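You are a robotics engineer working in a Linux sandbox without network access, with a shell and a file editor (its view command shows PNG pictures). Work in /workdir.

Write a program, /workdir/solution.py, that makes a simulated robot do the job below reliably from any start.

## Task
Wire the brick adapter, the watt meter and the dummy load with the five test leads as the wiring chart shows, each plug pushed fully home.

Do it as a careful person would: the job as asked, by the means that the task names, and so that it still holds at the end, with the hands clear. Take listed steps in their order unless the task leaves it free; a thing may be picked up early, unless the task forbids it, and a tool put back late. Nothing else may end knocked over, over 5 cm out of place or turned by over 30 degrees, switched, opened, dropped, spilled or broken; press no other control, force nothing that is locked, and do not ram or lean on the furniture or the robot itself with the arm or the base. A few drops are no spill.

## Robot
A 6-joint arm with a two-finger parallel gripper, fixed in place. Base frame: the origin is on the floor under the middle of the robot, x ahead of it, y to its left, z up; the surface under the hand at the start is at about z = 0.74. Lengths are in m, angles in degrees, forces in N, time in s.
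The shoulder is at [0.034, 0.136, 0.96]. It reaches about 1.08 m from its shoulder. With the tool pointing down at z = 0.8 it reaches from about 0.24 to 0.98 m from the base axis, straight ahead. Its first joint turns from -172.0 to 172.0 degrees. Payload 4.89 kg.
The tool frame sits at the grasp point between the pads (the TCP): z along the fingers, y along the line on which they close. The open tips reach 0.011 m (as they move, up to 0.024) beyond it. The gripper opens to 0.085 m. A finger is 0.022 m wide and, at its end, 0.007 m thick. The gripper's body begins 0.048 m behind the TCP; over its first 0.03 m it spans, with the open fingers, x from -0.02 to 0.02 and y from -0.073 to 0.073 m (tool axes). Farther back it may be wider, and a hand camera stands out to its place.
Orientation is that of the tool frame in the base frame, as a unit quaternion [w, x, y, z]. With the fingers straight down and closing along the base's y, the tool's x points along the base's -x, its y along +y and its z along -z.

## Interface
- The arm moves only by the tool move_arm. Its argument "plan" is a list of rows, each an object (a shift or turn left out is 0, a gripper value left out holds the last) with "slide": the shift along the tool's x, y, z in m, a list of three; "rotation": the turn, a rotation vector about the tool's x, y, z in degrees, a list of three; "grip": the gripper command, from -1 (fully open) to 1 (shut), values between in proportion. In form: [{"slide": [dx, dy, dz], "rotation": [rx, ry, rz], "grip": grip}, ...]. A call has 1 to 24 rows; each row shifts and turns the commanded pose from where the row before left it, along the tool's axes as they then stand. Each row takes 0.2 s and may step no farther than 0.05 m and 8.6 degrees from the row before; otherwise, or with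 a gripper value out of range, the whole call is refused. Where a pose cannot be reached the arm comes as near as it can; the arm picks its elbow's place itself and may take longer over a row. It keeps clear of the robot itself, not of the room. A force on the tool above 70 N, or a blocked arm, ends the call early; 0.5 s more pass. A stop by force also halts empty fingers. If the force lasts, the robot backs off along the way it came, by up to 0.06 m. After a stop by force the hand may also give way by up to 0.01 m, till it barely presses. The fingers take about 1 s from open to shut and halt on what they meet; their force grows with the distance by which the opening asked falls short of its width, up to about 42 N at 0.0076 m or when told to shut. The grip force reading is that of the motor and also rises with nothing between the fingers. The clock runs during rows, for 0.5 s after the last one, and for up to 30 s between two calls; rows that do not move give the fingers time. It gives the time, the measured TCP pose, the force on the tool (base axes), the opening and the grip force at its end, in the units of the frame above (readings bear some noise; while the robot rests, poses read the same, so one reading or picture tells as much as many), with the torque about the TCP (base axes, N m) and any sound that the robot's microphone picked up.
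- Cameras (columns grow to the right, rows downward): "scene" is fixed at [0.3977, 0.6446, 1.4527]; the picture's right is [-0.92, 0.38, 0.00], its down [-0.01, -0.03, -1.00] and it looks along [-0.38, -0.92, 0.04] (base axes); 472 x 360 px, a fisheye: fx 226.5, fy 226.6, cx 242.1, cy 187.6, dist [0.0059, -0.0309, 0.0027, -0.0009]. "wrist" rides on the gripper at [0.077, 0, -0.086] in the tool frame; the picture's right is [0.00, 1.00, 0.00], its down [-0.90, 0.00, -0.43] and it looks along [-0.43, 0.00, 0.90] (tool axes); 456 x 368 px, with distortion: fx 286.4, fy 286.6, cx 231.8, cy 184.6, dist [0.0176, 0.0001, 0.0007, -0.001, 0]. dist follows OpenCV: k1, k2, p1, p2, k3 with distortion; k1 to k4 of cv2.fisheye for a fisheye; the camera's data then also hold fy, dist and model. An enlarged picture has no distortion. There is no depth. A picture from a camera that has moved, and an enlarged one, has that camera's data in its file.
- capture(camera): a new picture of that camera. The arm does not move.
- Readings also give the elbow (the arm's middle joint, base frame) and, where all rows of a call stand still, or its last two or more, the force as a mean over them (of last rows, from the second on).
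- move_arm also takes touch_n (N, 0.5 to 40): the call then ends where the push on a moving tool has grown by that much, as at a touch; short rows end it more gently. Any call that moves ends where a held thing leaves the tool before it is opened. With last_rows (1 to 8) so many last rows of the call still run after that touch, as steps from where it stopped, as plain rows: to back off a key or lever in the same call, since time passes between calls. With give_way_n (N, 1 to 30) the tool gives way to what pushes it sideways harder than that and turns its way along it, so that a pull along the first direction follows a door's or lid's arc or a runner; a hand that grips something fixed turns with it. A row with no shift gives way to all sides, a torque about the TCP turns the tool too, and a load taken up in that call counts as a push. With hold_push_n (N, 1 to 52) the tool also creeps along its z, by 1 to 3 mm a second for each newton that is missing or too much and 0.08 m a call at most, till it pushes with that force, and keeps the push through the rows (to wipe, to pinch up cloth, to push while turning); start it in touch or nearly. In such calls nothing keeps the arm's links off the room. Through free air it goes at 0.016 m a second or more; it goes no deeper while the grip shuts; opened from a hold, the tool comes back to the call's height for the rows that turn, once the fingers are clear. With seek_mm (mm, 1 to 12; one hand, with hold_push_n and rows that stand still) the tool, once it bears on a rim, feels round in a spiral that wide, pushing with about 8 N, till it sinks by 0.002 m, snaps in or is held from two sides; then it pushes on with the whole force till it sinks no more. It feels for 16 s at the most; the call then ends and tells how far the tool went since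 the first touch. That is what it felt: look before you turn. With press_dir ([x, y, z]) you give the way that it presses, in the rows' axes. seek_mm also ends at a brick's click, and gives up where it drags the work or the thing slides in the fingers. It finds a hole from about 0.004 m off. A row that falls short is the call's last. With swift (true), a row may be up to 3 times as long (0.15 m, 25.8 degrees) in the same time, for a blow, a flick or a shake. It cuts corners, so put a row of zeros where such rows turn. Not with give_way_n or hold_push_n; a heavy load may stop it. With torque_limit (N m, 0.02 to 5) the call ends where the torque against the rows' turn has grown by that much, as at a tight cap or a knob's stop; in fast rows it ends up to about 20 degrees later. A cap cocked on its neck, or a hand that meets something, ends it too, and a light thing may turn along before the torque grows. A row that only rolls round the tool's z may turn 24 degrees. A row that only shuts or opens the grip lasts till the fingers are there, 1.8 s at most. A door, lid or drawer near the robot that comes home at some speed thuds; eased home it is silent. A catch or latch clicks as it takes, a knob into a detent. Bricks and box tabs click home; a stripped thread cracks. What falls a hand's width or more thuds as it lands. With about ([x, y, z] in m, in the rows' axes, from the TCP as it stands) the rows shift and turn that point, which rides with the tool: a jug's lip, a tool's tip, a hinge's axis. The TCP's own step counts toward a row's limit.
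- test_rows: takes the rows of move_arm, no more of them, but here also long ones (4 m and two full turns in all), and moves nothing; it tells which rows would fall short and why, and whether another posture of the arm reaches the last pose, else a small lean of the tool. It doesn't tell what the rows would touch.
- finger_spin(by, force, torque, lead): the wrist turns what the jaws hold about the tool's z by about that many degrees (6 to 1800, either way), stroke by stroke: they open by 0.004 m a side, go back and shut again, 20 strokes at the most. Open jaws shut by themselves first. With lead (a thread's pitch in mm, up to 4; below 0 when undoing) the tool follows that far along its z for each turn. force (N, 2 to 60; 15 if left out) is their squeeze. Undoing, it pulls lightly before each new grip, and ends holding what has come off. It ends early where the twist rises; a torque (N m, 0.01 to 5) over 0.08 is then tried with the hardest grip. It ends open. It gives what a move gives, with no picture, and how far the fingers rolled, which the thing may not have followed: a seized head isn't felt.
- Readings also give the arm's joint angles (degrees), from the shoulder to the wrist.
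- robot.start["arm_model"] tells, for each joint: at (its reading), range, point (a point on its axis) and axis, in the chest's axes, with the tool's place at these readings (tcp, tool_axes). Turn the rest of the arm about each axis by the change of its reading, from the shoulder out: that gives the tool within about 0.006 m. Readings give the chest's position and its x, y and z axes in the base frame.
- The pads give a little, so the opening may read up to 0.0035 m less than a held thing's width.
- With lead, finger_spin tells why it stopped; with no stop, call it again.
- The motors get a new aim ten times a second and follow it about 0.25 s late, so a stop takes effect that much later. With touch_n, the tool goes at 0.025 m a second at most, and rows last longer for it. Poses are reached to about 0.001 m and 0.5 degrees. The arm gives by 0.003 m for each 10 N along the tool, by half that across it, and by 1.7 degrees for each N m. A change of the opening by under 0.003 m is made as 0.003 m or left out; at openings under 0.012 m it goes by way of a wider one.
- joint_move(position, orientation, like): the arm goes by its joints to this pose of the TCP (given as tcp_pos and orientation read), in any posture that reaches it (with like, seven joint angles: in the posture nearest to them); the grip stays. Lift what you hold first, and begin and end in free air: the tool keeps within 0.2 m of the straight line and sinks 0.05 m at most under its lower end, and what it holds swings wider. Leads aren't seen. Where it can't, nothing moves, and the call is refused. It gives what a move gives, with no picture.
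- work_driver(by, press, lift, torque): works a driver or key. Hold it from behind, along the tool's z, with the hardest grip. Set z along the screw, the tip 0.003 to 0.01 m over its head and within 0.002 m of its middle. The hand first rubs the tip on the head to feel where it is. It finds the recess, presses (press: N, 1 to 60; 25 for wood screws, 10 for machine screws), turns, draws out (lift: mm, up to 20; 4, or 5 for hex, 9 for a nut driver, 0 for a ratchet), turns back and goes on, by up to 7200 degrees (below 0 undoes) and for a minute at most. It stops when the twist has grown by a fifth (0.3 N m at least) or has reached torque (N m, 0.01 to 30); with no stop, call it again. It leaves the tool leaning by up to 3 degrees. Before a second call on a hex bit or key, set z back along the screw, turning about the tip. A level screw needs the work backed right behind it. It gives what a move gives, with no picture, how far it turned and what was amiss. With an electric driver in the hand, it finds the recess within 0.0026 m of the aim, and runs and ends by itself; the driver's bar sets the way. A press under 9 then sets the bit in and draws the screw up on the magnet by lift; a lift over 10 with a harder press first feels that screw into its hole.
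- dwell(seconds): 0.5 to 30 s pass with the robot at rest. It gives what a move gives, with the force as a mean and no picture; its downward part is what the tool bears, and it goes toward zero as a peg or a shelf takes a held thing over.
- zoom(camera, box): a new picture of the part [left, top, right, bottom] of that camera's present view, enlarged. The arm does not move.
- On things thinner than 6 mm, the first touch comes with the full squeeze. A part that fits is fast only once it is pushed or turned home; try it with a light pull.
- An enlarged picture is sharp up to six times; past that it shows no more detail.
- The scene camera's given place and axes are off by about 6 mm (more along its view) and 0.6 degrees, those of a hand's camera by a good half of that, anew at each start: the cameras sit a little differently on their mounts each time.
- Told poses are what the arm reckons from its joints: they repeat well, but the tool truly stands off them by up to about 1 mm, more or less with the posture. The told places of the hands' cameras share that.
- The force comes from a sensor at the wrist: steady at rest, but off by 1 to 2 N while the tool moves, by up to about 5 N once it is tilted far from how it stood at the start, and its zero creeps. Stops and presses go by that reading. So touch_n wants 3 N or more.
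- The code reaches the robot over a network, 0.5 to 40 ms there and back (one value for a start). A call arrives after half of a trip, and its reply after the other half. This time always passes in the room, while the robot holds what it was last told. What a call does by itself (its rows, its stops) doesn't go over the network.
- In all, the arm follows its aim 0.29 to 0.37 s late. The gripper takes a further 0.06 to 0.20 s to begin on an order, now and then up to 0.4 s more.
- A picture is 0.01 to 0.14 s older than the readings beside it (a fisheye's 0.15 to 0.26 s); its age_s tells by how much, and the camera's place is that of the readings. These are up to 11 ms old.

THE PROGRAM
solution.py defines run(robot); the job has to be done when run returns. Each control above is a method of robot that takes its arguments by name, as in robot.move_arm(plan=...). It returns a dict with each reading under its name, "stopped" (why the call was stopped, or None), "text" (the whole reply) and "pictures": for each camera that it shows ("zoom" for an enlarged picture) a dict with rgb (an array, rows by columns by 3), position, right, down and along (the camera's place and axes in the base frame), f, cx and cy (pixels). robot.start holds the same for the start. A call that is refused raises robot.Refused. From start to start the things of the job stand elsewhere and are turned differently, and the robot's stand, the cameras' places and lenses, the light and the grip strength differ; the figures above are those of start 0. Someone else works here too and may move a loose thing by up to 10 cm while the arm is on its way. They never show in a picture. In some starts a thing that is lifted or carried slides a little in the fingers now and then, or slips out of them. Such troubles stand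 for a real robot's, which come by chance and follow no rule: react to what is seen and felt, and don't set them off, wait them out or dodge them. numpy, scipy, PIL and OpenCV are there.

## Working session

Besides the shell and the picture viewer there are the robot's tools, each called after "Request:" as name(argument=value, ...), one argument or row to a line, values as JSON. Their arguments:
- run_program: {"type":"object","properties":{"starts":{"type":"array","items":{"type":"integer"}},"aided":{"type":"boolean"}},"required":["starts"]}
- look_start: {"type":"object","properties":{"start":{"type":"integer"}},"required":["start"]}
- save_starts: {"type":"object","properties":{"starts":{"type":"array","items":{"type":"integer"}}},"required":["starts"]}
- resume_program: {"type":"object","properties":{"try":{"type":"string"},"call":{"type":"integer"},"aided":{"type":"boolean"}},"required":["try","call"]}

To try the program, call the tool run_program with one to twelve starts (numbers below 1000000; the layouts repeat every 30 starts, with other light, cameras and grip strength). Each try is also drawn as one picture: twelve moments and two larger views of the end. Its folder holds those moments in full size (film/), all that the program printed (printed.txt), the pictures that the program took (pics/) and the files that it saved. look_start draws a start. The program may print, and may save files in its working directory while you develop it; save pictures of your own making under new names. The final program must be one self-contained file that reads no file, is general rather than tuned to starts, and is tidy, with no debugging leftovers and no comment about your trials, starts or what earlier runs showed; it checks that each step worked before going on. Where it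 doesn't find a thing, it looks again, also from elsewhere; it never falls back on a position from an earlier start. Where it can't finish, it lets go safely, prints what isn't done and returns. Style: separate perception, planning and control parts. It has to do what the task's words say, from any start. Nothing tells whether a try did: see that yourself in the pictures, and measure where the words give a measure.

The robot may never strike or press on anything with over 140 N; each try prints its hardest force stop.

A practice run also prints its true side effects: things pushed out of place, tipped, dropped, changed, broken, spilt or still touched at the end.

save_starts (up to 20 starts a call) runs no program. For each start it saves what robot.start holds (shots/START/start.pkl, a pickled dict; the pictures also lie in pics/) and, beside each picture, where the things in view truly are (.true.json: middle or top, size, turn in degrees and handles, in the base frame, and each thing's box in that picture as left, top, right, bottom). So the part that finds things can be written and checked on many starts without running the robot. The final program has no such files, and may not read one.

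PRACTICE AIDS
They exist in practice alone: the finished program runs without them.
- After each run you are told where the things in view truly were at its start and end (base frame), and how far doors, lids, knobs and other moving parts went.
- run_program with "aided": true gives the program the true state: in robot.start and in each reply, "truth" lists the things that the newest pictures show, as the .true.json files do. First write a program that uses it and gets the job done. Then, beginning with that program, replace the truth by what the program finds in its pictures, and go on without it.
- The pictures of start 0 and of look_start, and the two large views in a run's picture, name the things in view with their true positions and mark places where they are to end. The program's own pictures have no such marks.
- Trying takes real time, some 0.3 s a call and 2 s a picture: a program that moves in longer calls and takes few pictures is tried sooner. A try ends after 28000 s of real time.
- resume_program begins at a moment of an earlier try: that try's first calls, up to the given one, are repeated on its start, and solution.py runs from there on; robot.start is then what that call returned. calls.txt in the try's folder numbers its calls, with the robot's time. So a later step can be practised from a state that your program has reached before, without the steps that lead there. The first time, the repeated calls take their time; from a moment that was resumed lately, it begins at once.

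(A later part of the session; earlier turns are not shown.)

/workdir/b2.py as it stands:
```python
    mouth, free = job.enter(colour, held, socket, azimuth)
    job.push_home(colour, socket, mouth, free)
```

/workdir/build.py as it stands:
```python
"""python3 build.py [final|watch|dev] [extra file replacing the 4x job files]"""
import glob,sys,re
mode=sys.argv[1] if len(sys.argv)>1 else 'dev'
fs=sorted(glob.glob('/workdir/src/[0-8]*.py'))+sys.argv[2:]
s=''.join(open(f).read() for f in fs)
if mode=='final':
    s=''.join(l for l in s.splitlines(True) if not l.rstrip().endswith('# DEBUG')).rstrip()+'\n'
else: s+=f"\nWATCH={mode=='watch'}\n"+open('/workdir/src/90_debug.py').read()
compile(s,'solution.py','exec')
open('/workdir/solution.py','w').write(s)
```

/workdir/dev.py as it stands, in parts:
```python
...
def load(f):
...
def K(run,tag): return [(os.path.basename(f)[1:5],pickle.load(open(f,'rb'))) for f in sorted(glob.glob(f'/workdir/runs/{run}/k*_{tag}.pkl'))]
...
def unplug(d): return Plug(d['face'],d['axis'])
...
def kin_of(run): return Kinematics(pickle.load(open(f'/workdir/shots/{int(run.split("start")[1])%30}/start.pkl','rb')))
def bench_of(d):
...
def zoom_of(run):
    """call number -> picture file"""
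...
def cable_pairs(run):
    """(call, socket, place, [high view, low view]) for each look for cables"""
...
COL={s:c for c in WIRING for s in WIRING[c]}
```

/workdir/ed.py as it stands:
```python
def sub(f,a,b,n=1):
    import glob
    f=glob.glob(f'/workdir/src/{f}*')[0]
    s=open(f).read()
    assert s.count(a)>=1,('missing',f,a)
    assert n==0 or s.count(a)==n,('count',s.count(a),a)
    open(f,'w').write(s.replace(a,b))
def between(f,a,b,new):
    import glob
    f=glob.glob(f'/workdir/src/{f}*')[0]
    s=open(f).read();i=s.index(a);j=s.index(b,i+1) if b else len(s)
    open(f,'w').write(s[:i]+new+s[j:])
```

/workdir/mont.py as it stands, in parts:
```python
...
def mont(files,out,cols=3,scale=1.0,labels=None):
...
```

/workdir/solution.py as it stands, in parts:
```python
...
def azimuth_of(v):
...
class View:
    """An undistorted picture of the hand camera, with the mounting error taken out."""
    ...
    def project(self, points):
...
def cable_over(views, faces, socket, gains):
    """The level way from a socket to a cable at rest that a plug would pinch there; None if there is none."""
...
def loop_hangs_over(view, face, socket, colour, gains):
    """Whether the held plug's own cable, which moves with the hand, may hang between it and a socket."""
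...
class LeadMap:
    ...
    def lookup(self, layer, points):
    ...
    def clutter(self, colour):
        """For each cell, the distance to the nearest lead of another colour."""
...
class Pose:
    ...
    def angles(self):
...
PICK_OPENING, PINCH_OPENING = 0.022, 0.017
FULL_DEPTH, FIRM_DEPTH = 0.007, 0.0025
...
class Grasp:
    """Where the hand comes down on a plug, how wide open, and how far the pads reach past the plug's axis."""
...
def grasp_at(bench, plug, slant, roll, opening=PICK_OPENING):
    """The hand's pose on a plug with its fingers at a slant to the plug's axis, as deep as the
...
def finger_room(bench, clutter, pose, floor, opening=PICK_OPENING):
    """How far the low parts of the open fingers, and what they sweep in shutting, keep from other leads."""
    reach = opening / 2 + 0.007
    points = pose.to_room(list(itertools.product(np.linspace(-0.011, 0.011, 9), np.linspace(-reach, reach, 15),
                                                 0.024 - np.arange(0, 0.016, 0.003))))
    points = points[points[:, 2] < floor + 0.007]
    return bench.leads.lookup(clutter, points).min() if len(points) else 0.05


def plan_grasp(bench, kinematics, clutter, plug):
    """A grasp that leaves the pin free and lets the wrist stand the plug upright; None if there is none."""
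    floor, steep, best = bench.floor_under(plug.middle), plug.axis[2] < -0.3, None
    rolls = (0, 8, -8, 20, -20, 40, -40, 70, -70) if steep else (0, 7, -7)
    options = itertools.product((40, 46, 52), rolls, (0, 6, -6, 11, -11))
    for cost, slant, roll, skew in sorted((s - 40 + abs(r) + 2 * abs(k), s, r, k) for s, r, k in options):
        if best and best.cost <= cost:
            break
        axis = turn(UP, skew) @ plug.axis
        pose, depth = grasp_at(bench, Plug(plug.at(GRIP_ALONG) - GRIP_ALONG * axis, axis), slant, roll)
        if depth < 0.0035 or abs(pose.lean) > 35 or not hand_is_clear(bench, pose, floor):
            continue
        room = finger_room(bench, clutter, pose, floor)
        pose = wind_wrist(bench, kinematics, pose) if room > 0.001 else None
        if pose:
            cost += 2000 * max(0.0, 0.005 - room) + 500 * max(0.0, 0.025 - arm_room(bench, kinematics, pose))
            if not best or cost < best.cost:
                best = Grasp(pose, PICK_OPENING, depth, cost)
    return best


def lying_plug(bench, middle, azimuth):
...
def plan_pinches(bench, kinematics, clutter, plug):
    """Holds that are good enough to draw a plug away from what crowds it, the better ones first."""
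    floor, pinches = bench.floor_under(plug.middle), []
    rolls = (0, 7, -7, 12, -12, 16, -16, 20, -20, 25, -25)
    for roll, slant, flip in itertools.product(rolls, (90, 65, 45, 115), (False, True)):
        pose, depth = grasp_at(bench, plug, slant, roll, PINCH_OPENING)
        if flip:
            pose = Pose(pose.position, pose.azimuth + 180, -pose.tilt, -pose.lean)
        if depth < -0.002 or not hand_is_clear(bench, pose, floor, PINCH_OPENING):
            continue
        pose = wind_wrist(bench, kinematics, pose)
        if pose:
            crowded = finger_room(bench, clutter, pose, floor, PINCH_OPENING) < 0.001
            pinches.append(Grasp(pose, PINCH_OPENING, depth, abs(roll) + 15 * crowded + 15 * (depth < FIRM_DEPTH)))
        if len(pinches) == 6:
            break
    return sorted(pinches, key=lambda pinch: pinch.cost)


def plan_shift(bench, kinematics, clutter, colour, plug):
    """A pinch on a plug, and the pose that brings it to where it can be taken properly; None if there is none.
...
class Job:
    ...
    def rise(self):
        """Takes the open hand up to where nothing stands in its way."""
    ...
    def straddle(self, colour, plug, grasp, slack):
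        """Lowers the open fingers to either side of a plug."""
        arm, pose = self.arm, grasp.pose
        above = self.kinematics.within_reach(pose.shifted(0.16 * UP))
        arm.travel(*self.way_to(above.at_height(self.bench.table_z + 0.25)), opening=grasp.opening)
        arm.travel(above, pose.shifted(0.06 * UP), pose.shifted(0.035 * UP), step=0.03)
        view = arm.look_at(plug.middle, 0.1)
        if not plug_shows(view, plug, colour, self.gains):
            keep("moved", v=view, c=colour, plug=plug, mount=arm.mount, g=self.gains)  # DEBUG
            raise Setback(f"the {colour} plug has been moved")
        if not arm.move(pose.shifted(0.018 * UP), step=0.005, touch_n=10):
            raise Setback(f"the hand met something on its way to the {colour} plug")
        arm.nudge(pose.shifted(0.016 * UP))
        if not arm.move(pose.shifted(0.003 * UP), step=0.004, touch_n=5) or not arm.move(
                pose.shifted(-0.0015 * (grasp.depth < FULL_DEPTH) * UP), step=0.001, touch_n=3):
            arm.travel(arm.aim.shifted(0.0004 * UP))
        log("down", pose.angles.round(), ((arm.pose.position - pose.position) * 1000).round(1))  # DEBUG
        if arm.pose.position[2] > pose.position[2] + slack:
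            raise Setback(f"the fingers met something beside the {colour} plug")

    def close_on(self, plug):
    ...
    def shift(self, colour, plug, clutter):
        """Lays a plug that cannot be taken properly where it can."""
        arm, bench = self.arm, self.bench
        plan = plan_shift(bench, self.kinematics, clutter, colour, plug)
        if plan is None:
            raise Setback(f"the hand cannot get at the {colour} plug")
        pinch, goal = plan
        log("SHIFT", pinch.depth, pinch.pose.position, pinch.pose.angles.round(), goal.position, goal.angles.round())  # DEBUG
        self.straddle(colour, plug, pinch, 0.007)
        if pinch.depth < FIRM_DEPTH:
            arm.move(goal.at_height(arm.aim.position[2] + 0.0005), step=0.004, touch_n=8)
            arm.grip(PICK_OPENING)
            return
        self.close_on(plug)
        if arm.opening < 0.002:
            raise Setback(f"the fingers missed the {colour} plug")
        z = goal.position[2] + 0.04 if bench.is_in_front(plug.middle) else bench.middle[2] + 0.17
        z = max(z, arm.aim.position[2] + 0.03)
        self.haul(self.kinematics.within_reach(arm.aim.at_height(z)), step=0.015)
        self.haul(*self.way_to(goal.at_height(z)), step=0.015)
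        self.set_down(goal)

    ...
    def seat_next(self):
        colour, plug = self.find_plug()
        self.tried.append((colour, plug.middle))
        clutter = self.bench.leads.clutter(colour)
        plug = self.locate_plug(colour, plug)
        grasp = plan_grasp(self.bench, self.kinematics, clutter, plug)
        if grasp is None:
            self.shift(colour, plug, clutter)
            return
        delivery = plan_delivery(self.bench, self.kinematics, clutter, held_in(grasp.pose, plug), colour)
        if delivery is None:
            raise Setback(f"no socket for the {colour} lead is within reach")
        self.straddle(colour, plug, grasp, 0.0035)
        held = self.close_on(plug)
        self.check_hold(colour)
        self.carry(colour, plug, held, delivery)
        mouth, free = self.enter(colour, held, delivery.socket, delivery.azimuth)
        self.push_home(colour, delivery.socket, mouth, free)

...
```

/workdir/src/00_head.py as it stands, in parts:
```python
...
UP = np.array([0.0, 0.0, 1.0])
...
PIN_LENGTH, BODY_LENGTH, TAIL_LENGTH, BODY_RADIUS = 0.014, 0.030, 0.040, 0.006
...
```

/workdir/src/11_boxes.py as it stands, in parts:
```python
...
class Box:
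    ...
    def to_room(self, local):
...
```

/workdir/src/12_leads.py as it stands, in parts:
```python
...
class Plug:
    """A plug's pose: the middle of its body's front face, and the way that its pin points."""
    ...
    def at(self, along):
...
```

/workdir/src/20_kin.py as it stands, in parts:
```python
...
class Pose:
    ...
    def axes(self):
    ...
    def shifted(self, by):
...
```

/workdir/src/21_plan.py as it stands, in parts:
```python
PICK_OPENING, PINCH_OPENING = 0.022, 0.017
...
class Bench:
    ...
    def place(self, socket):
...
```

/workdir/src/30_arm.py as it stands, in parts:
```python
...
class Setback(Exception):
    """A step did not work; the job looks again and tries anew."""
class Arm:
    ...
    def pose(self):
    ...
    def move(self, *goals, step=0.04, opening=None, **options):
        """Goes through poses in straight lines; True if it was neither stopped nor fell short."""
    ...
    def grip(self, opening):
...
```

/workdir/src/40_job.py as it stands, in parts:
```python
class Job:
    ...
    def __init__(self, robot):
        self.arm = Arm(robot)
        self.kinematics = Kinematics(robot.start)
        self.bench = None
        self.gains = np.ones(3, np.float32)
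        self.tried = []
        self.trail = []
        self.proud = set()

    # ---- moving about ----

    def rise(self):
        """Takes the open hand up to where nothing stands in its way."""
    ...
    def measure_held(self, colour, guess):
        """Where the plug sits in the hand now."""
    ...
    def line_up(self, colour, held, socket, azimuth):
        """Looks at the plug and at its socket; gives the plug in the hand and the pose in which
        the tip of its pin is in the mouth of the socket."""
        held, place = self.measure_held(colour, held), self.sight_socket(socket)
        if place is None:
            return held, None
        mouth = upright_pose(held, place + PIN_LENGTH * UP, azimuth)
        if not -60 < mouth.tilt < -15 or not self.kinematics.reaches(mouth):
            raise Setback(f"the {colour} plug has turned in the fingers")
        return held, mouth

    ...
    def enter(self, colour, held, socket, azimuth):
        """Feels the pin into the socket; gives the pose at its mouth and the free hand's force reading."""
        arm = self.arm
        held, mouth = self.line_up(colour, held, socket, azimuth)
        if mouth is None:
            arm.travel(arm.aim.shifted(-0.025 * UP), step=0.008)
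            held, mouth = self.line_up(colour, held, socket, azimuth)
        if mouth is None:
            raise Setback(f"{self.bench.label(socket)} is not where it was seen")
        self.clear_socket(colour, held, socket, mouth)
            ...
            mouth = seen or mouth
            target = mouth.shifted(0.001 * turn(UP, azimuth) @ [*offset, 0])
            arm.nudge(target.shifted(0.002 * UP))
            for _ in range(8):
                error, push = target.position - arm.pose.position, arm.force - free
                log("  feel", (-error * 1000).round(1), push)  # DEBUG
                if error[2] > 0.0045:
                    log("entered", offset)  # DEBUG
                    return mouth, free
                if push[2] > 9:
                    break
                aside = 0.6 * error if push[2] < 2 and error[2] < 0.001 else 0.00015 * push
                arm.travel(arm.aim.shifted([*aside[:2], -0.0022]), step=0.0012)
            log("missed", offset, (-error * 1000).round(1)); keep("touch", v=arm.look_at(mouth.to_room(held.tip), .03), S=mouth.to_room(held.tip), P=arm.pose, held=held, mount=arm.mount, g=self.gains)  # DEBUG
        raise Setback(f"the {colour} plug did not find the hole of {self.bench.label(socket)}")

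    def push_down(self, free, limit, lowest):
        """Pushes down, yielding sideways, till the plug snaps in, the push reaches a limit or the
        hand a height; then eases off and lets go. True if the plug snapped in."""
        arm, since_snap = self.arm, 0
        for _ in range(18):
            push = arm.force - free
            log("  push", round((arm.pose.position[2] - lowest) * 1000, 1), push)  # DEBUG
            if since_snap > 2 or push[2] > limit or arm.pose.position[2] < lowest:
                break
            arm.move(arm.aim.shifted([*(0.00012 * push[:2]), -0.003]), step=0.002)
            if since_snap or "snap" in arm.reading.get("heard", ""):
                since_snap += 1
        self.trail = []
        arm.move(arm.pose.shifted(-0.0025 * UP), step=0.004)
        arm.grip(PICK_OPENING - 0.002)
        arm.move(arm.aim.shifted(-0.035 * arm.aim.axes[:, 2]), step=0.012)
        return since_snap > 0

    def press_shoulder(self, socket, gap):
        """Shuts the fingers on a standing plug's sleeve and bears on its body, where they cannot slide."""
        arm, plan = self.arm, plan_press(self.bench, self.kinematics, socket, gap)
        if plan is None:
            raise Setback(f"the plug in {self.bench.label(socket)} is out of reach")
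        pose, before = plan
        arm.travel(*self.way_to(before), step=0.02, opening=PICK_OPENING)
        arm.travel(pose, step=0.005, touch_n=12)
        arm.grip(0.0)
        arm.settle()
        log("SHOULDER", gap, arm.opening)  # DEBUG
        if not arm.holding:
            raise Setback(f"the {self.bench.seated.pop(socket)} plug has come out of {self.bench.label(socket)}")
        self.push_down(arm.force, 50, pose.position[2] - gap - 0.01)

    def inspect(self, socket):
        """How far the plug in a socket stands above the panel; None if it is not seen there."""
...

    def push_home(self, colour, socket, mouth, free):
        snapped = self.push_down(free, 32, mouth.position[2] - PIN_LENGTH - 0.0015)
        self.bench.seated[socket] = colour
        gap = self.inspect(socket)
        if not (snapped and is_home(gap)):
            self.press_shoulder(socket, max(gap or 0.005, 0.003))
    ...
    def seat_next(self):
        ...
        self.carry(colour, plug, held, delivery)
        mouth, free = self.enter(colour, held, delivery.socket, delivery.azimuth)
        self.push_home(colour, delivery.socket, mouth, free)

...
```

```bash
cd /workdir && python3 - <<'E'
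from ed import *
sub('40','if not -60 < mouth.tilt','if not -57 < mouth.tilt')
sub('40','''        hand a height; then eases off and lets go. True if the plug snapped in."""''','''        hand a height; then eases off. True if the plug snapped in."""''')
sub('40','''        self.trail = []
        arm.move(arm.pose.shifted(-0.0025 * UP), step=0.004)
        arm.grip(PICK_OPENING - 0.002)
        arm.move(arm.aim.shifted(-0.035 * arm.aim.axes[:, 2]), step=0.012)
        return since_snap > 0
''','''        arm.move(arm.pose.shifted(-0.0025 * UP), step=0.004)
        return since_snap > 0

    def let_go(self):
        arm, self.trail = self.arm, []
        arm.grip(PICK_OPENING - 0.002)
        arm.move(arm.aim.shifted(-0.035 * arm.aim.axes[:, 2]), step=0.012)
''')
sub('40','''pose.position[2] - gap - 0.01)
''','''pose.position[2] - gap - 0.01)
        self.let_go()
''')
sub('40','''    def push_home(self, colour, socket, mouth, free):
        snapped = self.push_down(free, 32, mouth.position[2] - PIN_LENGTH - 0.0015)
''','''    def push_home(self, colour, held, socket, mouth, free):
        """Pushes an entered plug in. It is let go only if it is deep enough to stand by itself."""
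        snapped = self.push_down(free, 32, mouth.position[2] - PIN_LENGTH - 0.0015)
        if not snapped:
            slid = self.measure_held(colour, Plug(held.at(-0.008), held.axis))
            if self.arm.pose.to_room(slid.tip)[2] > self.bench.place(socket)[2] - 0.005:
                raise Setback(f"the {colour} plug slid in the fingers and did not go in")
        self.let_go()
''')
sub('40','''gives the pose at its mouth and the free hand's force reading."""''','''gives the plug in the hand, the pose at the socket's mouth
        and the free hand's force reading."""''')
sub('40','                    return mouth, free','                    return held, mouth, free')
sub('40','''        mouth, free = self.enter(colour, held, delivery.socket, delivery.azimuth)
        self.push_home(colour, delivery''','''        held, mouth, free = self.enter(colour, held, delivery.socket, delivery.azimuth)
        self.push_home(colour, held, delivery''')
open('b2.py','w').write('''    held, mouth, free = job.enter(colour, held, socket, azimuth)
    job.push_home(colour, held, socket, mouth, free)
''')
E
cat > t13.py <<'E'
from dev import *
ims=[];lab=[]
for r in sys.argv[1:]:
    Z=zoom_of(r); ks=sorted(Z); J={n:json.load(open(f[:-4]+'.json')) for n,f in Z.items()}
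    for a,n,b in zip(ks,ks[1:],ks[2:]):
        if n-a in (3,4) and J[n]['position'][2]<.96 and J[a]['position'][2]>1.05 and J[b]['f']<400 and b-n<12:
            ims+=[Z[a],Z[n]];lab+=[f'{r[-3:]} {a}',f'{n} next {b}']
mont(ims,'v/a.png',4,.65,lab)
E
python3 t13.py 019_start120 020_start133 020_start134 020_start136
```

```text
(no output)
```

View /workdir/v/a.png

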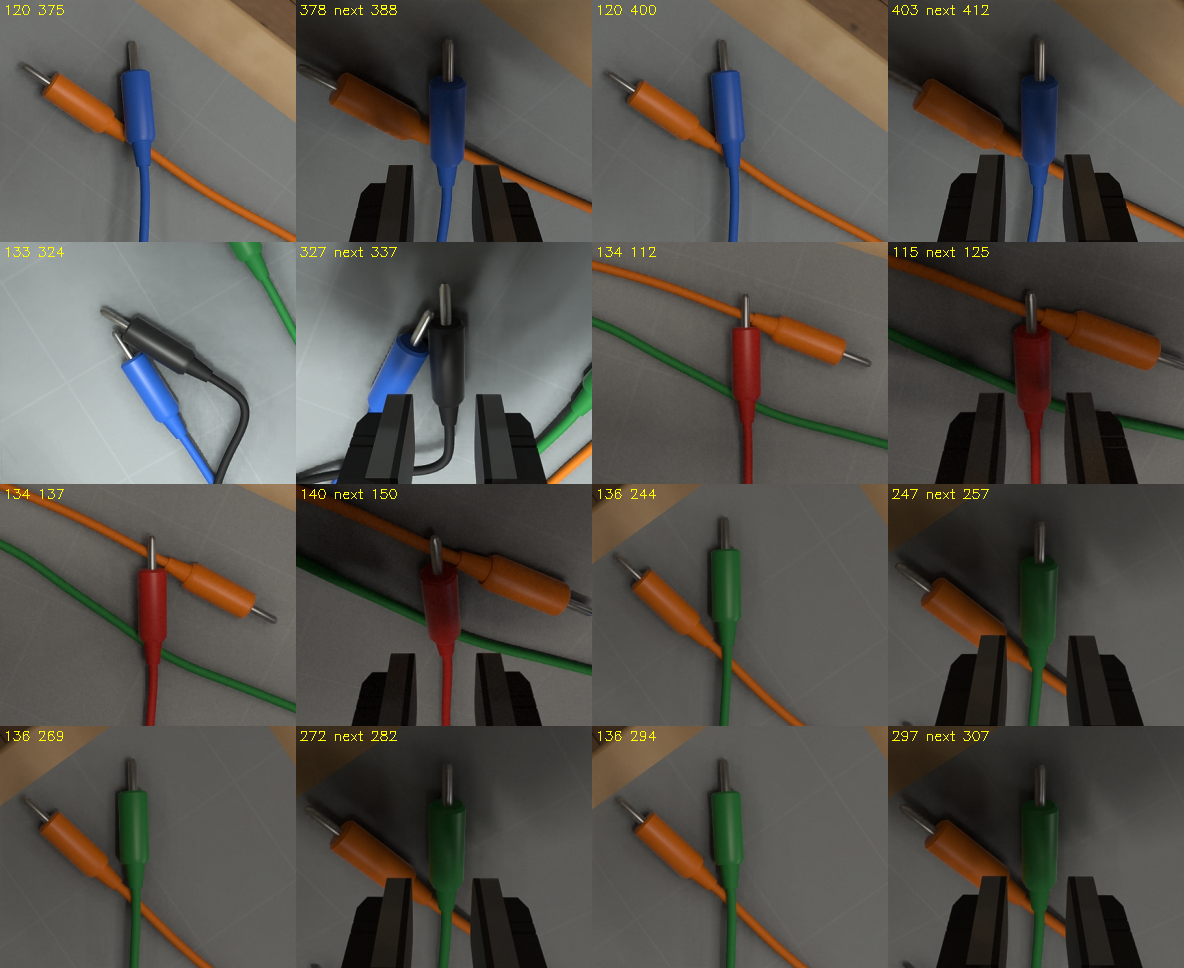

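```bash
cd /workdir && python3 - <<'E'
from ed import *
sub('21','''    """How far the low parts of the open fingers, and what they sweep in shutting, keep from other leads."""''','''    """How far each low part of the open fingers, and of what they sweep in shutting, keeps from other leads."""''')
sub('21','return bench.leads.lookup(clutter, points).min() if len(points) else 0.05','return bench.leads.lookup(clutter, points) if len(points) else np.array([0.05])')
sub('21','room = finger_room(bench, clutter, pose, floor)','room = finger_room(bench, clutter, pose, floor).min()')
sub('21','''    for roll, slant, flip in itertools.product(rolls, (90, 65, 45, 115), (False, True)):
        pose, depth = grasp_at(bench, plug, slant, roll, PINCH_OPENING)
''','''    holds = (90, 0), (90, 0.012), (90, -0.012), (65, 0), (45, 0), (115, 0)
    for roll, (slant, along), flip in itertools.product(rolls, holds, (False, True)):
        pose, depth = grasp_at(bench, Plug(plug.at(along), plug.axis), slant, roll, PINCH_OPENING)
''')
between('21','            crowded = finger_room(','            break','''            crowding = np.sqrt(np.mean(finger_room(bench, clutter, pose, floor, PINCH_OPENING) < 0.003))
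            cost = abs(roll) + 250 * abs(along) + 25 * crowding + 15 * (depth < FIRM_DEPTH)
            pinches.append(Grasp(pose, PINCH_OPENING, depth, cost))
        if len(pinches) == 9:
''')
sub('40','''"""Lowers the open fingers to either side of a plug."""''','''"""Lowers the open fingers to either side of a plug; False if they stop higher than the slack allows."""''')
sub('40','''        if arm.pose.position[2] > pose.position[2] + slack:
            raise Setback(f"the fingers met something beside the {colour} plug")
''','''        return arm.pose.position[2] < pose.position[2] + slack
''')
sub('40','''        self.straddle(colour, plug, pinch, 0.007)
''','''        if not self.straddle(colour, plug, pinch, 0.007):
            raise Setback(f"the fingers met something beside the {colour} plug")
''')
sub('40','''        self.straddle(colour, plug, grasp, 0.0035)
''','''        if not self.straddle(colour, plug, grasp, 0.0035):
            self.rise()
            self.shift(colour, plug, clutter)
            return
''')
E
python3 build.py final && awk 'length>120{print FILENAME": "FNR": "length}' solution.py; cat > t14.py <<'E'
from dev import *
log=lambda *a:0
import dev; dev.log=log
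for r in ['018_start29','018_start32','018_start51','018_start53','018_start59']:
    ns=[int(m) for m in re.findall(r'\[(\d+) \d+s\] SHIFT',open(f'runs/{r}/printed.txt').read())]
    S=K(r,'survey'); T=K(r,'stereo'); kin=kin_of(r)
    for n in ns:
        b=bench_of([d for m,d in S if int(m)<=n][-1]); d=[d for m,d in T if int(m)<=n][-1]
        p=unplug(d['plug']); p=lying_plug(b,p.middle,azimuth_of(p.axis)); t=time.time()
        pl=plan_shift(b,kin,b.leads.clutter(d['c']),d['c'],p)
        print(r,n,pl and (round(pl[0].depth,4),round(pl[0].cost),pl[0].pose.position,pl[0].pose.angles.round(),pl[1].position),round(time.time()-t,1))
E
python3 t14.py
```

```text
018_start29 117 (np.float64(0.0061), 3, array([0.7477, 0.3208, 0.7639]), array([138.,  -0.,   0.]), array([0.6509, 0.2696, 0.7639])) 0.1
018_start29 589 (np.float64(0.0029), 12, array([0.5924, 0.1931, 0.7666]), array([180.,   0.,  12.]), array([0.6219, 0.2676, 0.7666])) 0.2
018_start32 620 (np.float64(0.0029), 12, array([0.6173, 0.1877, 0.7672]), array([180.,   0.,  12.]), array([0.6354, 0.2632, 0.7672])) 0.2
018_start51 113 (np.float64(0.0061), 9, array([0.7095, 0.2594, 0.7629]), array([144.,  -0.,   0.]), array([0.6596, 0.241 , 0.7629])) 0.1
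018_start53 586 (np.float64(0.0029), 12, array([0.594 , 0.1891, 0.7643]), array([180.,   0.,  12.]), array([0.5821, 0.2785, 0.7643])) 0.2
018_start53 611 (np.float64(0.0019), 31, array([0.9603, 0.1925, 0.7673]), array([180., -25.,  16.]), array([0.9603, 0.2525, 0.7673])) 0.2
018_start59 117 (np.float64(0.0061), 3, array([0.7592, 0.3194, 0.7627]), array([138.,  -0.,   0.]), array([0.6526, 0.2697, 0.7627])) 0.1
018_start59 596 (np.float64(0.0029), 12, array([0.5936, 0.1931, 0.7654]), array([180.,   0.,  12.]), array([0.6236, 0.2676, 0.7654])) 0.2
```

Request:
run_program(
  starts=[141,142,143,144,145,146,147,148,149,150,164,166],
  aided=false,
)

```text
start 141: the program ran to its end; ended at 827 s after 773 calls; force stops 0; side effects: none; picture: runs/024_start141/film.png
truly, at the start (base frame, m): red test lead middle [0.711, 0.203, 0.743]; red banana plug middle [0.898, 0.2, 0.746], turned 89.0 degrees; red banana plug middle [0.524, 0.206, 0.746], turned 89.0 degrees; black test lead middle [0.785, 0.138, 0.743]; black banana plug middle [0.972, 0.126, 0.746], turned 82.0 degrees; black banana plug middle [0.598, 0.14, 0.746], turned 89.0 degrees; orange test lead middle [0.725, 0.282, 0.743]; orange banana plug middle [0.912, 0.281, 0.746], turned 90.0 degrees; orange banana plug middle [0.538, 0.282, 0.746], turned 90.0 degrees; blue test lead middle [0.877, 0.16, 0.743]; blue banana plug middle [0.692, 0.192, 0.746], turned 80.0 degrees; green test lead middle [0.713, 0.239, 0.743]; green banana plug middle [0.9, 0.235, 0.746], turned 89.0 degrees; green banana plug middle [0.526, 0.243, 0.746], turned 89.0 degrees; dummy load middle [0.581, 0.041, 0.765], turned 175.0 degrees
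truly, at the end (base frame, m): red test lead middle [0.921, 0.036, 0.88]; red banana plug middle [0.971, 0.074, 0.803], turned 85.0 degrees; red banana plug middle [0.843, 0.078, 0.801], turned 105.0 degrees; black test lead middle [0.839, 0.067, 0.828]; black banana plug middle [0.936, 0.075, 0.803], turned -61.0 degrees; black banana plug middle [0.808, 0.073, 0.801], turned 12.0 degrees; orange test lead middle [0.67, 0.046, 0.872]; orange banana plug middle [0.774, 0.067, 0.801], turned 111.0 degrees; orange banana plug middle [0.549, 0.077, 0.803], turned 87.0 degrees; blue test lead middle [0.664, 0.015, 0.853]; blue banana plug middle [0.739, 0.062, 0.801], turned 112.0 degrees; blue banana plug middle [0.584, 0.074, 0.803], turned 46.0 degrees; green test lead middle [0.704, 0.06, 0.825]; green banana plug middle [0.619, 0.071, 0.803], turned 65.0 degrees; green banana plug middle [0.704, 0.056, 0.801], turned 109.0 degrees; watt meter middle [0.777, 0.046, 0.764], turned -171.0 degrees
All five leads are plugged in as the chart shows.

start 142: the program ran to its end; ended at 862 s after 803 calls; force stops 0; side effects: none; picture: runs/024_start142/film.png
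truly, at the start (base frame, m): red test lead middle [0.768, 0.26, 0.743]; red banana plug middle [0.955, 0.26, 0.746], turned 90.0 degrees; red banana plug middle [0.581, 0.26, 0.746], turned 90.0 degrees; black test lead middle [0.744, 0.186, 0.743]; black banana plug middle [0.931, 0.184, 0.746], turned 89.0 degrees; black banana plug middle [0.557, 0.188, 0.746], turned 89.0 degrees; orange test lead middle [0.838, 0.342, 0.743]; orange banana plug middle [1.025, 0.35, 0.746], turned 92.0 degrees; orange banana plug middle [0.651, 0.334, 0.746], turned 92.0 degrees; blue test lead middle [0.799, 0.224, 0.743]; blue banana plug middle [0.986, 0.224, 0.746], turned 90.0 degrees; blue banana plug middle [0.612, 0.224, 0.746], turned 90.0 degrees; green test lead middle [0.725, 0.309, 0.743]; green banana plug middle [0.912, 0.301, 0.746], turned 88.0 degrees; green banana plug middle [0.539, 0.317, 0.746], turned 87.0 degrees; dummy load middle [0.597, 0.07, 0.765], turned -175.0 degrees
truly, at the end (base frame, m): red test lead middle [0.938, 0.083, 0.885]; red banana plug middle [0.851, 0.113, 0.801], turned -122.0 degrees; red banana plug middle [0.99, 0.119, 0.803], turned -43.0 degrees; black test lead middle [0.902, 0.082, 0.823]; black banana plug middle [0.955, 0.116, 0.803], turned 82.0 degrees; black banana plug middle [0.816, 0.111, 0.801], turned 110.0 degrees; orange test lead middle [0.683, 0.106, 0.842]; orange banana plug middle [0.781, 0.107, 0.801], turned 74.0 degrees; orange banana plug middle [0.559, 0.099, 0.807], turned 115.0 degrees; blue test lead middle [0.703, 0.096, 0.837]; blue banana plug middle [0.746, 0.104, 0.801], turned 74.0 degrees; blue banana plug middle [0.594, 0.102, 0.803], turned 110.0 degrees; green test lead middle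 [0.609, 0.099, 0.822]; green banana plug middle [0.711, 0.101, 0.801], turned -112.0 degrees; green banana plug middle [0.629, 0.105, 0.803], turned -35.0 degrees; watt meter middle [0.783, 0.086, 0.764], turned -175.0 degrees
Trying again, since the arm did not get there: stopped in row 9: the held thing left the tool; the commanded pose is now the measured one.
Not done: the plug in LOAD + of the dummy load is not fully home.

start 143: the program ran to its end; ended at 842 s after 769 calls; force stops 0; side effects: none; picture: runs/024_start143/film.png
truly, at the start (base frame, m): red test lead middle [0.768, 0.26, 0.743]; red banana plug middle [0.581, 0.26, 0.746], turned 90.0 degrees; black test lead middle [0.78, 0.188, 0.743]; black banana plug middle [0.593, 0.188, 0.746], turned 90.0 degrees; orange test lead middle [0.863, 0.354, 0.743]; orange banana plug middle [0.676, 0.359, 0.746], turned 88.0 degrees; blue test lead middle [0.874, 0.238, 0.743]; green test lead middle [0.742, 0.313, 0.743]; green banana plug middle [0.555, 0.316, 0.746], turned 89.0 degrees
truly, at the end (base frame, m): red test lead middle [0.933, 0.078, 0.882]; red banana plug middle [0.984, 0.119, 0.803], turned 88.0 degrees; red banana plug middle [0.846, 0.107, 0.801], turned 105.0 degrees; black test lead middle [0.85, 0.104, 0.826]; black banana plug middle [0.949, 0.124, 0.803], turned -56.0 degrees; black banana plug middle [0.811, 0.102, 0.801], turned 20.0 degrees; orange test lead middle [0.676, 0.088, 0.875]; orange banana plug middle [0.777, 0.098, 0.801], turned 110.0 degrees; orange banana plug middle [0.557, 0.123, 0.803], turned 97.0 degrees; blue test lead middle [0.685, 0.071, 0.846]; blue banana plug middle [0.742, 0.093, 0.801], turned 111.0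 degrees; blue banana plug middle [0.591, 0.126, 0.803], turned 76.0 degrees; green test lead middle [0.711, 0.099, 0.824]; green banana plug middle [0.626, 0.129, 0.803], turned 64.0 degrees; green banana plug middle [0.707, 0.088, 0.801], turned 90.0 degrees; watt meter middle [0.78, 0.076, 0.764], turned -172.0 degrees
All five leads are plugged in as the chart shows.

start 144: the program ran to its end; ended at 764 s after 733 calls; force stops 0; side effects: none; picture: runs/024_start144/film.png
truly, at the start (base frame, m): red test lead middle [0.705, 0.192, 0.744]; red banana plug middle [0.877, 0.239, 0.746], turned 126.0 degrees; red banana plug middle [0.52, 0.19, 0.746], turned 94.0 degrees; black test lead middle [0.71, 0.139, 0.743]; black banana plug middle [0.897, 0.145, 0.746], turned 92.0 degrees; black banana plug middle [0.523, 0.133, 0.746], turned 92.0 degrees; orange test lead middle [0.841, 0.308, 0.743]; orange banana plug middle [0.654, 0.322, 0.746], turned 85.0 degrees; blue test lead middle [0.893, 0.134, 0.743]; blue banana plug middle [0.706, 0.12, 0.746], turned 94.0 degrees; green test lead middle [0.832, 0.196, 0.743]; green banana plug middle [0.646, 0.172, 0.746], turned 98.0 degrees; dummy load middle [0.577, 0.03, 0.765], turned 170.0 degrees
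truly, at the end (base frame, m): red test lead middle [0.91, 0.039, 0.816]; red banana plug middle [0.984, 0.067, 0.803], turned 38.0 degrees; red banana plug middle [0.849, 0.058, 0.801], turned 99.0 degrees; black test lead middle [0.854, 0.044, 0.845]; black banana plug middle [0.814, 0.056, 0.801], turned 150.0 degrees; black banana plug middle [0.949, 0.063, 0.803], turned 39.0 degrees; orange test lead middle [0.668, 0.027, 0.857]; orange banana plug middle [0.779, 0.055, 0.801], turned 70.0 degrees; orange banana plug middle [0.548, 0.069, 0.803], turned 73.0 degrees; blue test lead middle [0.649, 0.055, 0.825]; blue banana plug middle [0.583, 0.063, 0.803], turned 167.0 degrees; blue banana plug middle [0.745, 0.053, 0.801], turned -112.0 degrees; green test lead middle [0.683, -0.002, 0.854]; green banana plug middle [0.71, 0.051, 0.801], turned 72.0 degrees; green banana plug middle [0.617, 0.056, 0.803], turned 79.0 degrees; watt meter middle [0.78, 0.033, 0.764], turned -177.0 degrees
All five leads are plugged in as the chart shows.

start 145: the program ran to its end; ended at 820 s after 754 calls; force stops 0; side effects: none; picture: runs/024_start145/film.png
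truly, at the start (base frame, m): red test lead middle [0.699, 0.25, 0.744]; red banana plug middle [0.874, 0.296, 0.749], turned 120.0 degrees; red banana plug middle [0.513, 0.245, 0.746], turned 93.0 degrees; black test lead middle [0.78, 0.188, 0.743]; black banana plug middle [0.967, 0.188, 0.746], turned 90.0 degrees; black banana plug middle [0.593, 0.188, 0.746], turned 90.0 degrees; orange test lead middle [0.841, 0.344, 0.743]; orange banana plug middle [1.027, 0.349, 0.746], turned 91.0 degrees; orange banana plug middle [0.654, 0.34, 0.746], turned 91.0 degrees; blue test lead middle [0.818, 0.25, 0.744]; blue banana plug middle [1.005, 0.263, 0.746], turned 90.0 degrees; blue banana plug middle [0.634, 0.22, 0.746], turned 100.0 degrees; green test lead middle [0.805, 0.301, 0.743]; green banana plug middle [0.992, 0.303, 0.746], turned 91.0 degrees; green banana plug middle [0.618, 0.298, 0.746], turned 91.0 degrees; dummy load middle [0.587, 0.094, 0.765], turned -179.0 degrees
truly, at the end (base frame, m): red test lead middle [0.935, 0.061, 0.879]; red banana plug middle [0.99, 0.1, 0.803], turned 92.0 degrees; red banana plug middle [0.853, 0.104, 0.801], turned 82.0 degrees; black test lead middle [0.856, 0.099, 0.826]; black banana plug middle [0.819, 0.108, 0.801], turned 160.0 degrees; black banana plug middle [0.954, 0.103, 0.803], turned 172.0 degrees; orange test lead middle [0.676, 0.092, 0.843]; orange banana plug middle [0.784, 0.112, 0.801], turned 106.0 degrees; orange banana plug middle [0.552, 0.127, 0.803], turned 93.0 degrees; blue test lead middle [0.672, 0.077, 0.829]; blue banana plug middle [0.749, 0.117, 0.801], turned -30.0 degrees; blue banana plug middle [0.587, 0.127, 0.803], turned 147.0 degrees; green test lead middle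 [0.679, 0.075, 0.824]; green banana plug middle [0.715, 0.121, 0.801], turned 60.0 degrees; green banana plug middle [0.622, 0.128, 0.803], turned 99.0 degrees; watt meter middle [0.781, 0.09, 0.764], turned 173.0 degrees
Trying again, since the arm did not get there: stopped in row 6: the held thing left the tool; the commanded pose is now the measured one.
All five leads are plugged in as the chart shows.

start 146: the program ran to its end; ended at 755 s after 738 calls; force stops 0; side effects: none; picture: runs/024_start146/film.png
truly, at the start (base frame, m): black test lead middle [0.78, 0.188, 0.743]; orange test lead middle [0.7, 0.352, 0.743]; green test lead middle [0.69, 0.225, 0.745]; dummy load middle [0.578, 0.074, 0.765], turned -178.0 degrees; wiring chart middle [0.813, -0.162, 0.873], turned -180.0 degrees
truly, at the end (base frame, m): red test lead middle [0.933, 0.077, 0.878]; red banana plug middle [0.983, 0.128, 0.803], turned 94.0 degrees; red banana plug middle [0.844, 0.106, 0.801], turned 87.0 degrees; black test lead middle [0.895, 0.077, 0.872]; black banana plug middle [0.948, 0.129, 0.803], turned 128.0 degrees; black banana plug middle [0.81, 0.113, 0.801], turned 61.0 degrees; orange test lead middle [0.67, 0.091, 0.868]; orange banana plug middle [0.776, 0.12, 0.801], turned 101.0 degrees; orange banana plug middle [0.542, 0.105, 0.803], turned 95.0 degrees; blue test lead middle [0.683, 0.12, 0.824]; blue banana plug middle [0.742, 0.127, 0.801], turned 66.0 degrees; blue banana plug middle [0.576, 0.107, 0.803], turned 106.0 degrees; green test lead middle [0.664, 0.066, 0.835]; green banana plug middle [0.611, 0.108, 0.803], turned -66.0 degrees; green banana plug middle [0.707, 0.134, 0.801], turned -51.0 degrees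; watt meter middle [0.771, 0.099, 0.764], turned 168.0 degrees
All five leads are plugged in as the chart shows.

start 147: the program ran to its end; ended at 719 s after 696 calls; force stops 0; side effects: none; picture: runs/024_start147/film.png
truly, at the start (base frame, m): red test lead middle [0.768, 0.21, 0.743]; red banana plug middle [0.955, 0.21, 0.746], turned 90.0 degrees; red banana plug middle [0.581, 0.21, 0.746], turned 90.0 degrees; black test lead middle [0.691, 0.148, 0.743]; black banana plug middle [0.877, 0.133, 0.746], turned 86.0 degrees; black banana plug middle [0.504, 0.163, 0.746], turned 85.0 degrees; orange test lead middle [0.737, 0.312, 0.743]; orange banana plug middle [0.551, 0.318, 0.746], turned 88.0 degrees; blue test lead middle [0.8, 0.126, 0.743]; blue banana plug middle [0.987, 0.128, 0.746], turned 90.0 degrees; blue banana plug middle [0.613, 0.125, 0.746], turned 90.0 degrees; green test lead middle [0.755, 0.256, 0.743]; green banana plug middle [0.568, 0.265, 0.746], turned 87.0 degrees; dummy load middle [0.576, 0.02, 0.765], turned 174.0 degrees; watt meter middle [0.774, 0.049, 0.764], turned -178.0 degrees; wiring chart middle [0.808, -0.187, 0.873], turned 179.0 degrees
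truly, at the end (base frame, m): red test lead middle [0.907, 0.01, 0.871]; red banana plug middle [0.969, 0.044, 0.803], turned 35.0 degrees; red banana plug middle [0.843, 0.073, 0.801], turned 100.0 degrees; black test lead middle [0.883, 0.029, 0.824]; black banana plug middle [0.935, 0.05, 0.803], turned 68.0 degrees; black banana plug middle [0.808, 0.073, 0.801], turned 108.0 degrees; orange test lead middle [0.666, 0.03, 0.862]; orange banana plug middle [0.773, 0.071, 0.801], turned 70.0 degrees; orange banana plug middle [0.544, 0.057, 0.803], turned 96.0 degrees; blue test lead middle [0.675, 0.015, 0.851]; blue banana plug middle [0.579, 0.053, 0.803], turned -120.0 degrees; blue banana plug middle [0.739, 0.07, 0.801], turned 15.0 degrees; green test lead middle [0.66, 0.0, 0.852]; green banana plug middle [0.614, 0.049, 0.803], turned -111.0 degrees; green banana plug middle [0.704, 0.068, 0.801], turned -22.0 degrees; watt meter middle [0.774, 0.049, 0.764], turned -178.0 degrees
All five leads are plugged in as the chart shows.

start 148: the program ran to its end; ended at 707 s after 686 calls; force stops 0; side effects: none; picture: runs/024_start148/film.png
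truly, at the start (base frame, m): red test lead middle [0.668, 0.21, 0.743]; red banana plug middle [0.855, 0.21, 0.746], turned 91.0 degrees; red banana plug middle [0.481, 0.21, 0.746], turned 90.0 degrees; black test lead middle [0.7, 0.132, 0.743]; black banana plug middle [0.887, 0.127, 0.746], turned 88.0 degrees; black banana plug middle [0.513, 0.138, 0.746], turned 88.0 degrees; orange test lead middle [0.666, 0.314, 0.743]; orange banana plug middle [0.853, 0.307, 0.746], turned 88.0 degrees; orange banana plug middle [0.479, 0.32, 0.746], turned 88.0 degrees; blue test lead middle [0.791, 0.175, 0.745]; blue banana plug middle [0.608, 0.184, 0.746], turned 98.0 degrees; green test lead middle [0.681, 0.162, 0.743]; green banana plug middle [0.862, 0.197, 0.746], turned 106.0 degrees; green banana plug middle [0.498, 0.178, 0.746], turned 78.0 degrees
truly, at the end (base frame, m): red test lead middle [0.811, 0.015, 0.876]; red banana plug middle [0.879, 0.04, 0.803], turned 62.0 degrees; red banana plug middle [0.743, 0.08, 0.801], turned 65.0 degrees; black test lead middle [0.806, 0.044, 0.83]; black banana plug middle [0.709, 0.077, 0.801], turned 28.0 degrees; black banana plug middle [0.844, 0.037, 0.803], turned 56.0 degrees; orange test lead middle [0.572, 0.074, 0.841]; orange banana plug middle [0.441, 0.075, 0.803], turned -111.0 degrees; orange banana plug middle [0.674, 0.074, 0.801], turned -2.0 degrees; blue test lead middle [0.59, 0.068, 0.84]; blue banana plug middle [0.639, 0.071, 0.801], turned 63.0 degrees; blue banana plug middle [0.476, 0.076, 0.803], turned 131.0 degrees; green test lead middle [0.598, 0.066, 0.823]; green banana plug middle [0.511, 0.076, 0.803], turned 59.0 degrees; green banana plug middle [0.604, 0.068, 0.801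], turned 105.0 degrees; watt meter middle [0.676, 0.052, 0.764], turned -175.0 degrees
All five leads are plugged in as the chart shows.

start 149: the program ran to its end; ended at 843 s after 764 calls; force stops 0; side effects: none; picture: runs/024_start149/film.png
truly, at the start (base frame, m): red test lead middle [0.775, 0.261, 0.743]; red banana plug middle [0.962, 0.265, 0.746], turned 91.0 degrees; red banana plug middle [0.588, 0.258, 0.746], turned 91.0 degrees; black test lead middle [0.78, 0.188, 0.743]; black banana plug middle [0.967, 0.188, 0.746], turned 90.0 degrees; black banana plug middle [0.593, 0.188, 0.746], turned 90.0 degrees; orange test lead middle [0.872, 0.346, 0.743]; orange banana plug middle [1.059, 0.328, 0.746], turned 85.0 degrees; orange banana plug middle [0.686, 0.364, 0.746], turned 85.0 degrees; blue test lead middle [0.908, 0.213, 0.743]; blue banana plug middle [1.095, 0.197, 0.746], turned 85.0 degrees; blue banana plug middle [0.722, 0.23, 0.746], turned 85.0 degrees; green test lead middle [0.718, 0.299, 0.743]; green banana plug middle [0.905, 0.305, 0.746], turned 92.0 degrees; green banana plug middle [0.532, 0.292, 0.746], turned 92.0 degrees; dummy load middle [0.588, 0.093, 0.765], turned -178.0 degrees
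truly, at the end (base frame, m): red test lead middle [0.931, 0.073, 0.872]; red banana plug middle [0.986, 0.113, 0.803], turned 95.0 degrees; red banana plug middle [0.848, 0.121, 0.801], turned 102.0 degrees; black test lead middle [0.853, 0.113, 0.826]; black banana plug middle [0.952, 0.12, 0.803], turned -49.0 degrees; black banana plug middle [0.813, 0.118, 0.801], turned 19.0 degrees; orange test lead middle [0.675, 0.09, 0.864]; orange banana plug middle [0.778, 0.114, 0.801], turned 108.0 degrees; orange banana plug middle [0.552, 0.124, 0.803], turned 95.0 degrees; blue test lead middle [0.69, 0.108, 0.831]; blue banana plug middle [0.744, 0.111, 0.801], turned 109.0 degrees; blue banana plug middle [0.587, 0.126, 0.803], turned 85.0 degrees; green test lead middle [0.708, 0.111, 0.823]; green banana plug middle [0.622, 0.127, 0.803], turned 72.0 degrees; green banana plug middle [0.709, 0.107, 0.801], turned 105.0 degrees; watt meter middle [0.781, 0.092, 0.764], turned -174.0 degrees
All five leads are plugged in as the chart shows.

start 150: the program ran to its end; ended at 771 s after 728 calls; force stops 0; side effects: none; picture: runs/024_start150/film.png
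truly, at the start (base frame, m): red test lead middle [0.65, 0.158, 0.743]; red banana plug middle [0.463, 0.147, 0.746], turned 93.0 degrees; black test lead middle [0.697, 0.074, 0.743]; black banana plug middle [0.884, 0.069, 0.746], turned 88.0 degrees; black banana plug middle [0.51, 0.079, 0.746], turned 88.0 degrees; orange test lead middle [0.659, 0.234, 0.743]; orange banana plug middle [0.846, 0.243, 0.746], turned 93.0 degrees; orange banana plug middle [0.473, 0.226, 0.746], turned 93.0 degrees; blue test lead middle [0.77, 0.131, 0.743]; blue banana plug middle [0.957, 0.124, 0.746], turned 88.0 degrees; blue banana plug middle [0.583, 0.138, 0.746], turned 88.0 degrees; green test lead middle [0.82, 0.206, 0.743]; green banana plug middle [1.006, 0.219, 0.746], turned 94.0 degrees; green banana plug middle [0.633, 0.192, 0.746], turned 94.0 degrees; dummy load middle [0.535, -0.031, 0.765], turned 179.0 degrees; wiring chart middle [0.711, -0.233, 0.873], turned 179.0 degrees
truly, at the end (base frame, m): red test lead middle [0.881, -0.006, 0.825]; red banana plug middle [0.8, 0.001, 0.801], turned 20.0 degrees; red banana plug middle [0.923, 0.007, 0.803], turned 101.0 degrees; black test lead middle [0.872, 0.016, 0.832]; black banana plug middle [0.766, 0.009, 0.801], turned 109.0 degrees; black banana plug middle [0.888, 0.008, 0.803], turned 71.0 degrees; orange test lead middle [0.627, -0.017, 0.866]; orange banana plug middle [0.732, 0.017, 0.801], turned 109.0 degrees; orange banana plug middle [0.501, 0.003, 0.803], turned 82.0 degrees; blue test lead middle [0.638, 0.017, 0.821]; blue banana plug middle [0.698, 0.026, 0.801], turned 110.0 degrees; blue banana plug middle [0.536, 0.002, 0.803], turned 103.0 degrees; green test lead middle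 [0.659, -0.008, 0.845]; green banana plug middle [0.571, 0.001, 0.803], turned 114.0 degrees; green banana plug middle [0.664, 0.034, 0.801], turned 38.0 degrees; watt meter middle [0.727, -0.004, 0.764], turned 167.0 degrees
All five leads are plugged in as the chart shows.

start 164: the program ran to its end; ended at 883 s after 814 calls; force stops 0; side effects: none; picture: runs/024_start164/film.png
truly, at the start (base frame, m): red test lead middle [0.696, 0.236, 0.743]; red banana plug middle [0.881, 0.21, 0.746], turned 82.0 degrees; red banana plug middle [0.511, 0.262, 0.746], turned 82.0 degrees; black test lead middle [0.72, 0.143, 0.743]; black banana plug middle [0.906, 0.13, 0.746], turned 86.0 degrees; black banana plug middle [0.533, 0.156, 0.746], turned 86.0 degrees; orange test lead middle [0.748, 0.29, 0.743]; orange banana plug middle [0.935, 0.282, 0.746], turned 88.0 degrees; orange banana plug middle [0.561, 0.297, 0.746], turned 88.0 degrees; blue test lead middle [0.84, 0.148, 0.743]; blue banana plug middle [0.654, 0.167, 0.746], turned 84.0 degrees; green test lead middle [0.884, 0.255, 0.743]; green banana plug middle [0.697, 0.264, 0.746], turned 87.0 degrees; dummy load middle [0.579, 0.022, 0.765], turned 168.0 degrees
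truly, at the end (base frame, m): red test lead middle [0.931, 0.021, 0.823]; red banana plug middle [0.992, 0.06, 0.803], turned 81.0 degrees; red banana plug middle [0.85, 0.07, 0.801], turned 76.0 degrees; black test lead middle [0.856, 0.062, 0.826]; black banana plug middle [0.957, 0.061, 0.803], turned -60.0 degrees; black banana plug middle [0.815, 0.07, 0.801], turned 12.0 degrees; orange test lead middle [0.673, 0.03, 0.857]; orange banana plug middle [0.78, 0.07, 0.801], turned 67.0 degrees; orange banana plug middle [0.552, 0.061, 0.803], turned 80.0 degrees; blue test lead middle [0.684, 0.054, 0.827]; blue banana plug middle [0.586, 0.054, 0.803], turned -80.0 degrees; blue banana plug middle [0.745, 0.07, 0.801], turned 24.0 degrees; green test lead middle [0.682, 0.003, 0.841]; green banana plug middle [0.62, 0.047, 0.803], turned -70.0 degrees; green banana plug middle [0.71, 0.07, 0.801], turned 15.0 degrees; watt meter middle [0.78, 0.048, 0.764], turned 180.0 degrees
Trying again, since the arm did not get there: stopped in row 6: the held thing left the tool; the commanded pose is now the measured one.
Trying again, since the arm did not get there: stopped in row 8: the held thing left the tool; the commanded pose is now the measured one.
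All five leads are plugged in as the chart shows.

start 166: the program ran to its end; ended at 837 s after 749 calls; force stops 0; side effects: none; picture: runs/024_start166/film.png
truly, at the start (base frame, m): red test lead middle [0.715, 0.264, 0.743]; red banana plug middle [0.902, 0.263, 0.746], turned 90.0 degrees; red banana plug middle [0.528, 0.265, 0.746], turned 89.0 degrees; black test lead middle [0.836, 0.175, 0.743]; black banana plug middle [1.022, 0.156, 0.746], turned 84.0 degrees; black banana plug middle [0.65, 0.195, 0.746], turned 84.0 degrees; orange test lead middle [0.632, 0.318, 0.743]; orange banana plug middle [0.816, 0.355, 0.746], turned 101.0 degrees; orange banana plug middle [0.449, 0.279, 0.746], turned 102.0 degrees; blue test lead middle [0.695, 0.227, 0.743]; blue banana plug middle [0.882, 0.231, 0.746], turned 91.0 degrees; blue banana plug middle [0.508, 0.223, 0.746], turned 91.0 degrees; green test lead middle [0.785, 0.322, 0.743]; green banana plug middle [0.969, 0.352, 0.746], turned 96.0 degrees; green banana plug middle [0.607, 0.269, 0.749], turned 112.0 degrees; watt meter middle [0.734, 0.107, 0.764], turned -176.0 degrees
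truly, at the end (base frame, m): red test lead middle [0.876, 0.073, 0.875]; red banana plug middle [0.802, 0.134, 0.801], turned -143.0 degrees; red banana plug middle [0.919, 0.093, 0.803], turned -22.0 degrees; black test lead middle [0.792, 0.109, 0.837]; black banana plug middle [0.767, 0.131, 0.801], turned 150.0 degrees; black banana plug middle [0.883, 0.092, 0.803], turned 159.0 degrees; orange test lead middle [0.624, 0.102, 0.873]; orange banana plug middle [0.732, 0.129, 0.801], turned 107.0 degrees; orange banana plug middle [0.497, 0.119, 0.803], turned 96.0 degrees; blue test lead middle [0.63, 0.079, 0.848]; blue banana plug middle [0.697, 0.126, 0.801], turned 63.0 degrees; blue banana plug middle [0.532, 0.121, 0.803], turned 105.0 degrees; green test lead middle [0.638, 0.07, 0.843]; green banana plug middle [0.662, 0.123, 0.801], turned 117.0 degrees; green banana plug middle [0.567, 0.123, 0.803], turned 59.0 degrees; watt meter middle [0.734, 0.107, 0.764], turned -176.0 degrees
Trying again, since the arm did not get there: stopped in row 5: the held thing left the tool; the commanded pose is now the measured one.
All five leads are plugged in as the chart shows.
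```

```bash
cd /workdir && cp solution.py v/final_024.py; cat > t15.py <<'E'
from dev import *
r=sys.argv[1]; sock=(sys.argv[2],int(sys.argv[3]))
d,P=cable_pairs(r); Z=zoom_of(r)
print([(n,s) for n,s,*_ in P])
ks=[]
for n,s,p,V in P:
    if s==sock:
        w=cable_over(V,[.06,.022],p,d['g']); loop_hangs_over(V[1],.022,p,COL[s],d['g']); print(n,w,cable_over.last,loop_hangs_over.last); ks+=[n,n+2]; S=p
for n,f in Z.items():
    j=json.load(open(f[:-4]+'.json')); j['rgb']=np.zeros((368,456,3)); v=View(j,d['mount'])
    w=456*np.linalg.norm(S-v.origin)/v.f
    if n>ks[-1] and any(np.linalg.norm(v.project(S+h*UP)-[228,184])<12 and abs(w-ww)<.008 for h,ww in ((0,.05),(.018,.087))): ks.append(n)
mont([Z[k] for k in ks],'v/a.png',4,.65,list(map(str,ks)))
E
python3 t15.py 024_start142 'dummy load' 0
```

```text
calibrated [ 1.2142  2.731   6.3933 -5.929  -0.3637  3.9942  1.1285] 0.739308226631205 0.08214119170665793 32
[(103, ('watt meter', 4)), (164, ('brick adapter', 1)), (230, ('watt meter', 3)), (292, ('brick adapter', 0)), (359, ('dummy load', 2)), (420, ('watt meter', 0)), (482, ('dummy load', 1)), (493, ('dummy load', 1)), (504, ('dummy load', 1)), (567, ('watt meter', 1)), (633, ('dummy load', 0)), (644, ('dummy load', 0)), (727, ('watt meter', 2))]
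633 [-0.5   -0.866  0.   ] (np.float64(0.5885872368235141), np.float32(6.0), 'green') 0.05547506222501397
644 None (np.float64(0.9117728471755981), np.float32(15.0), 'green') 0.07852425464079715
```

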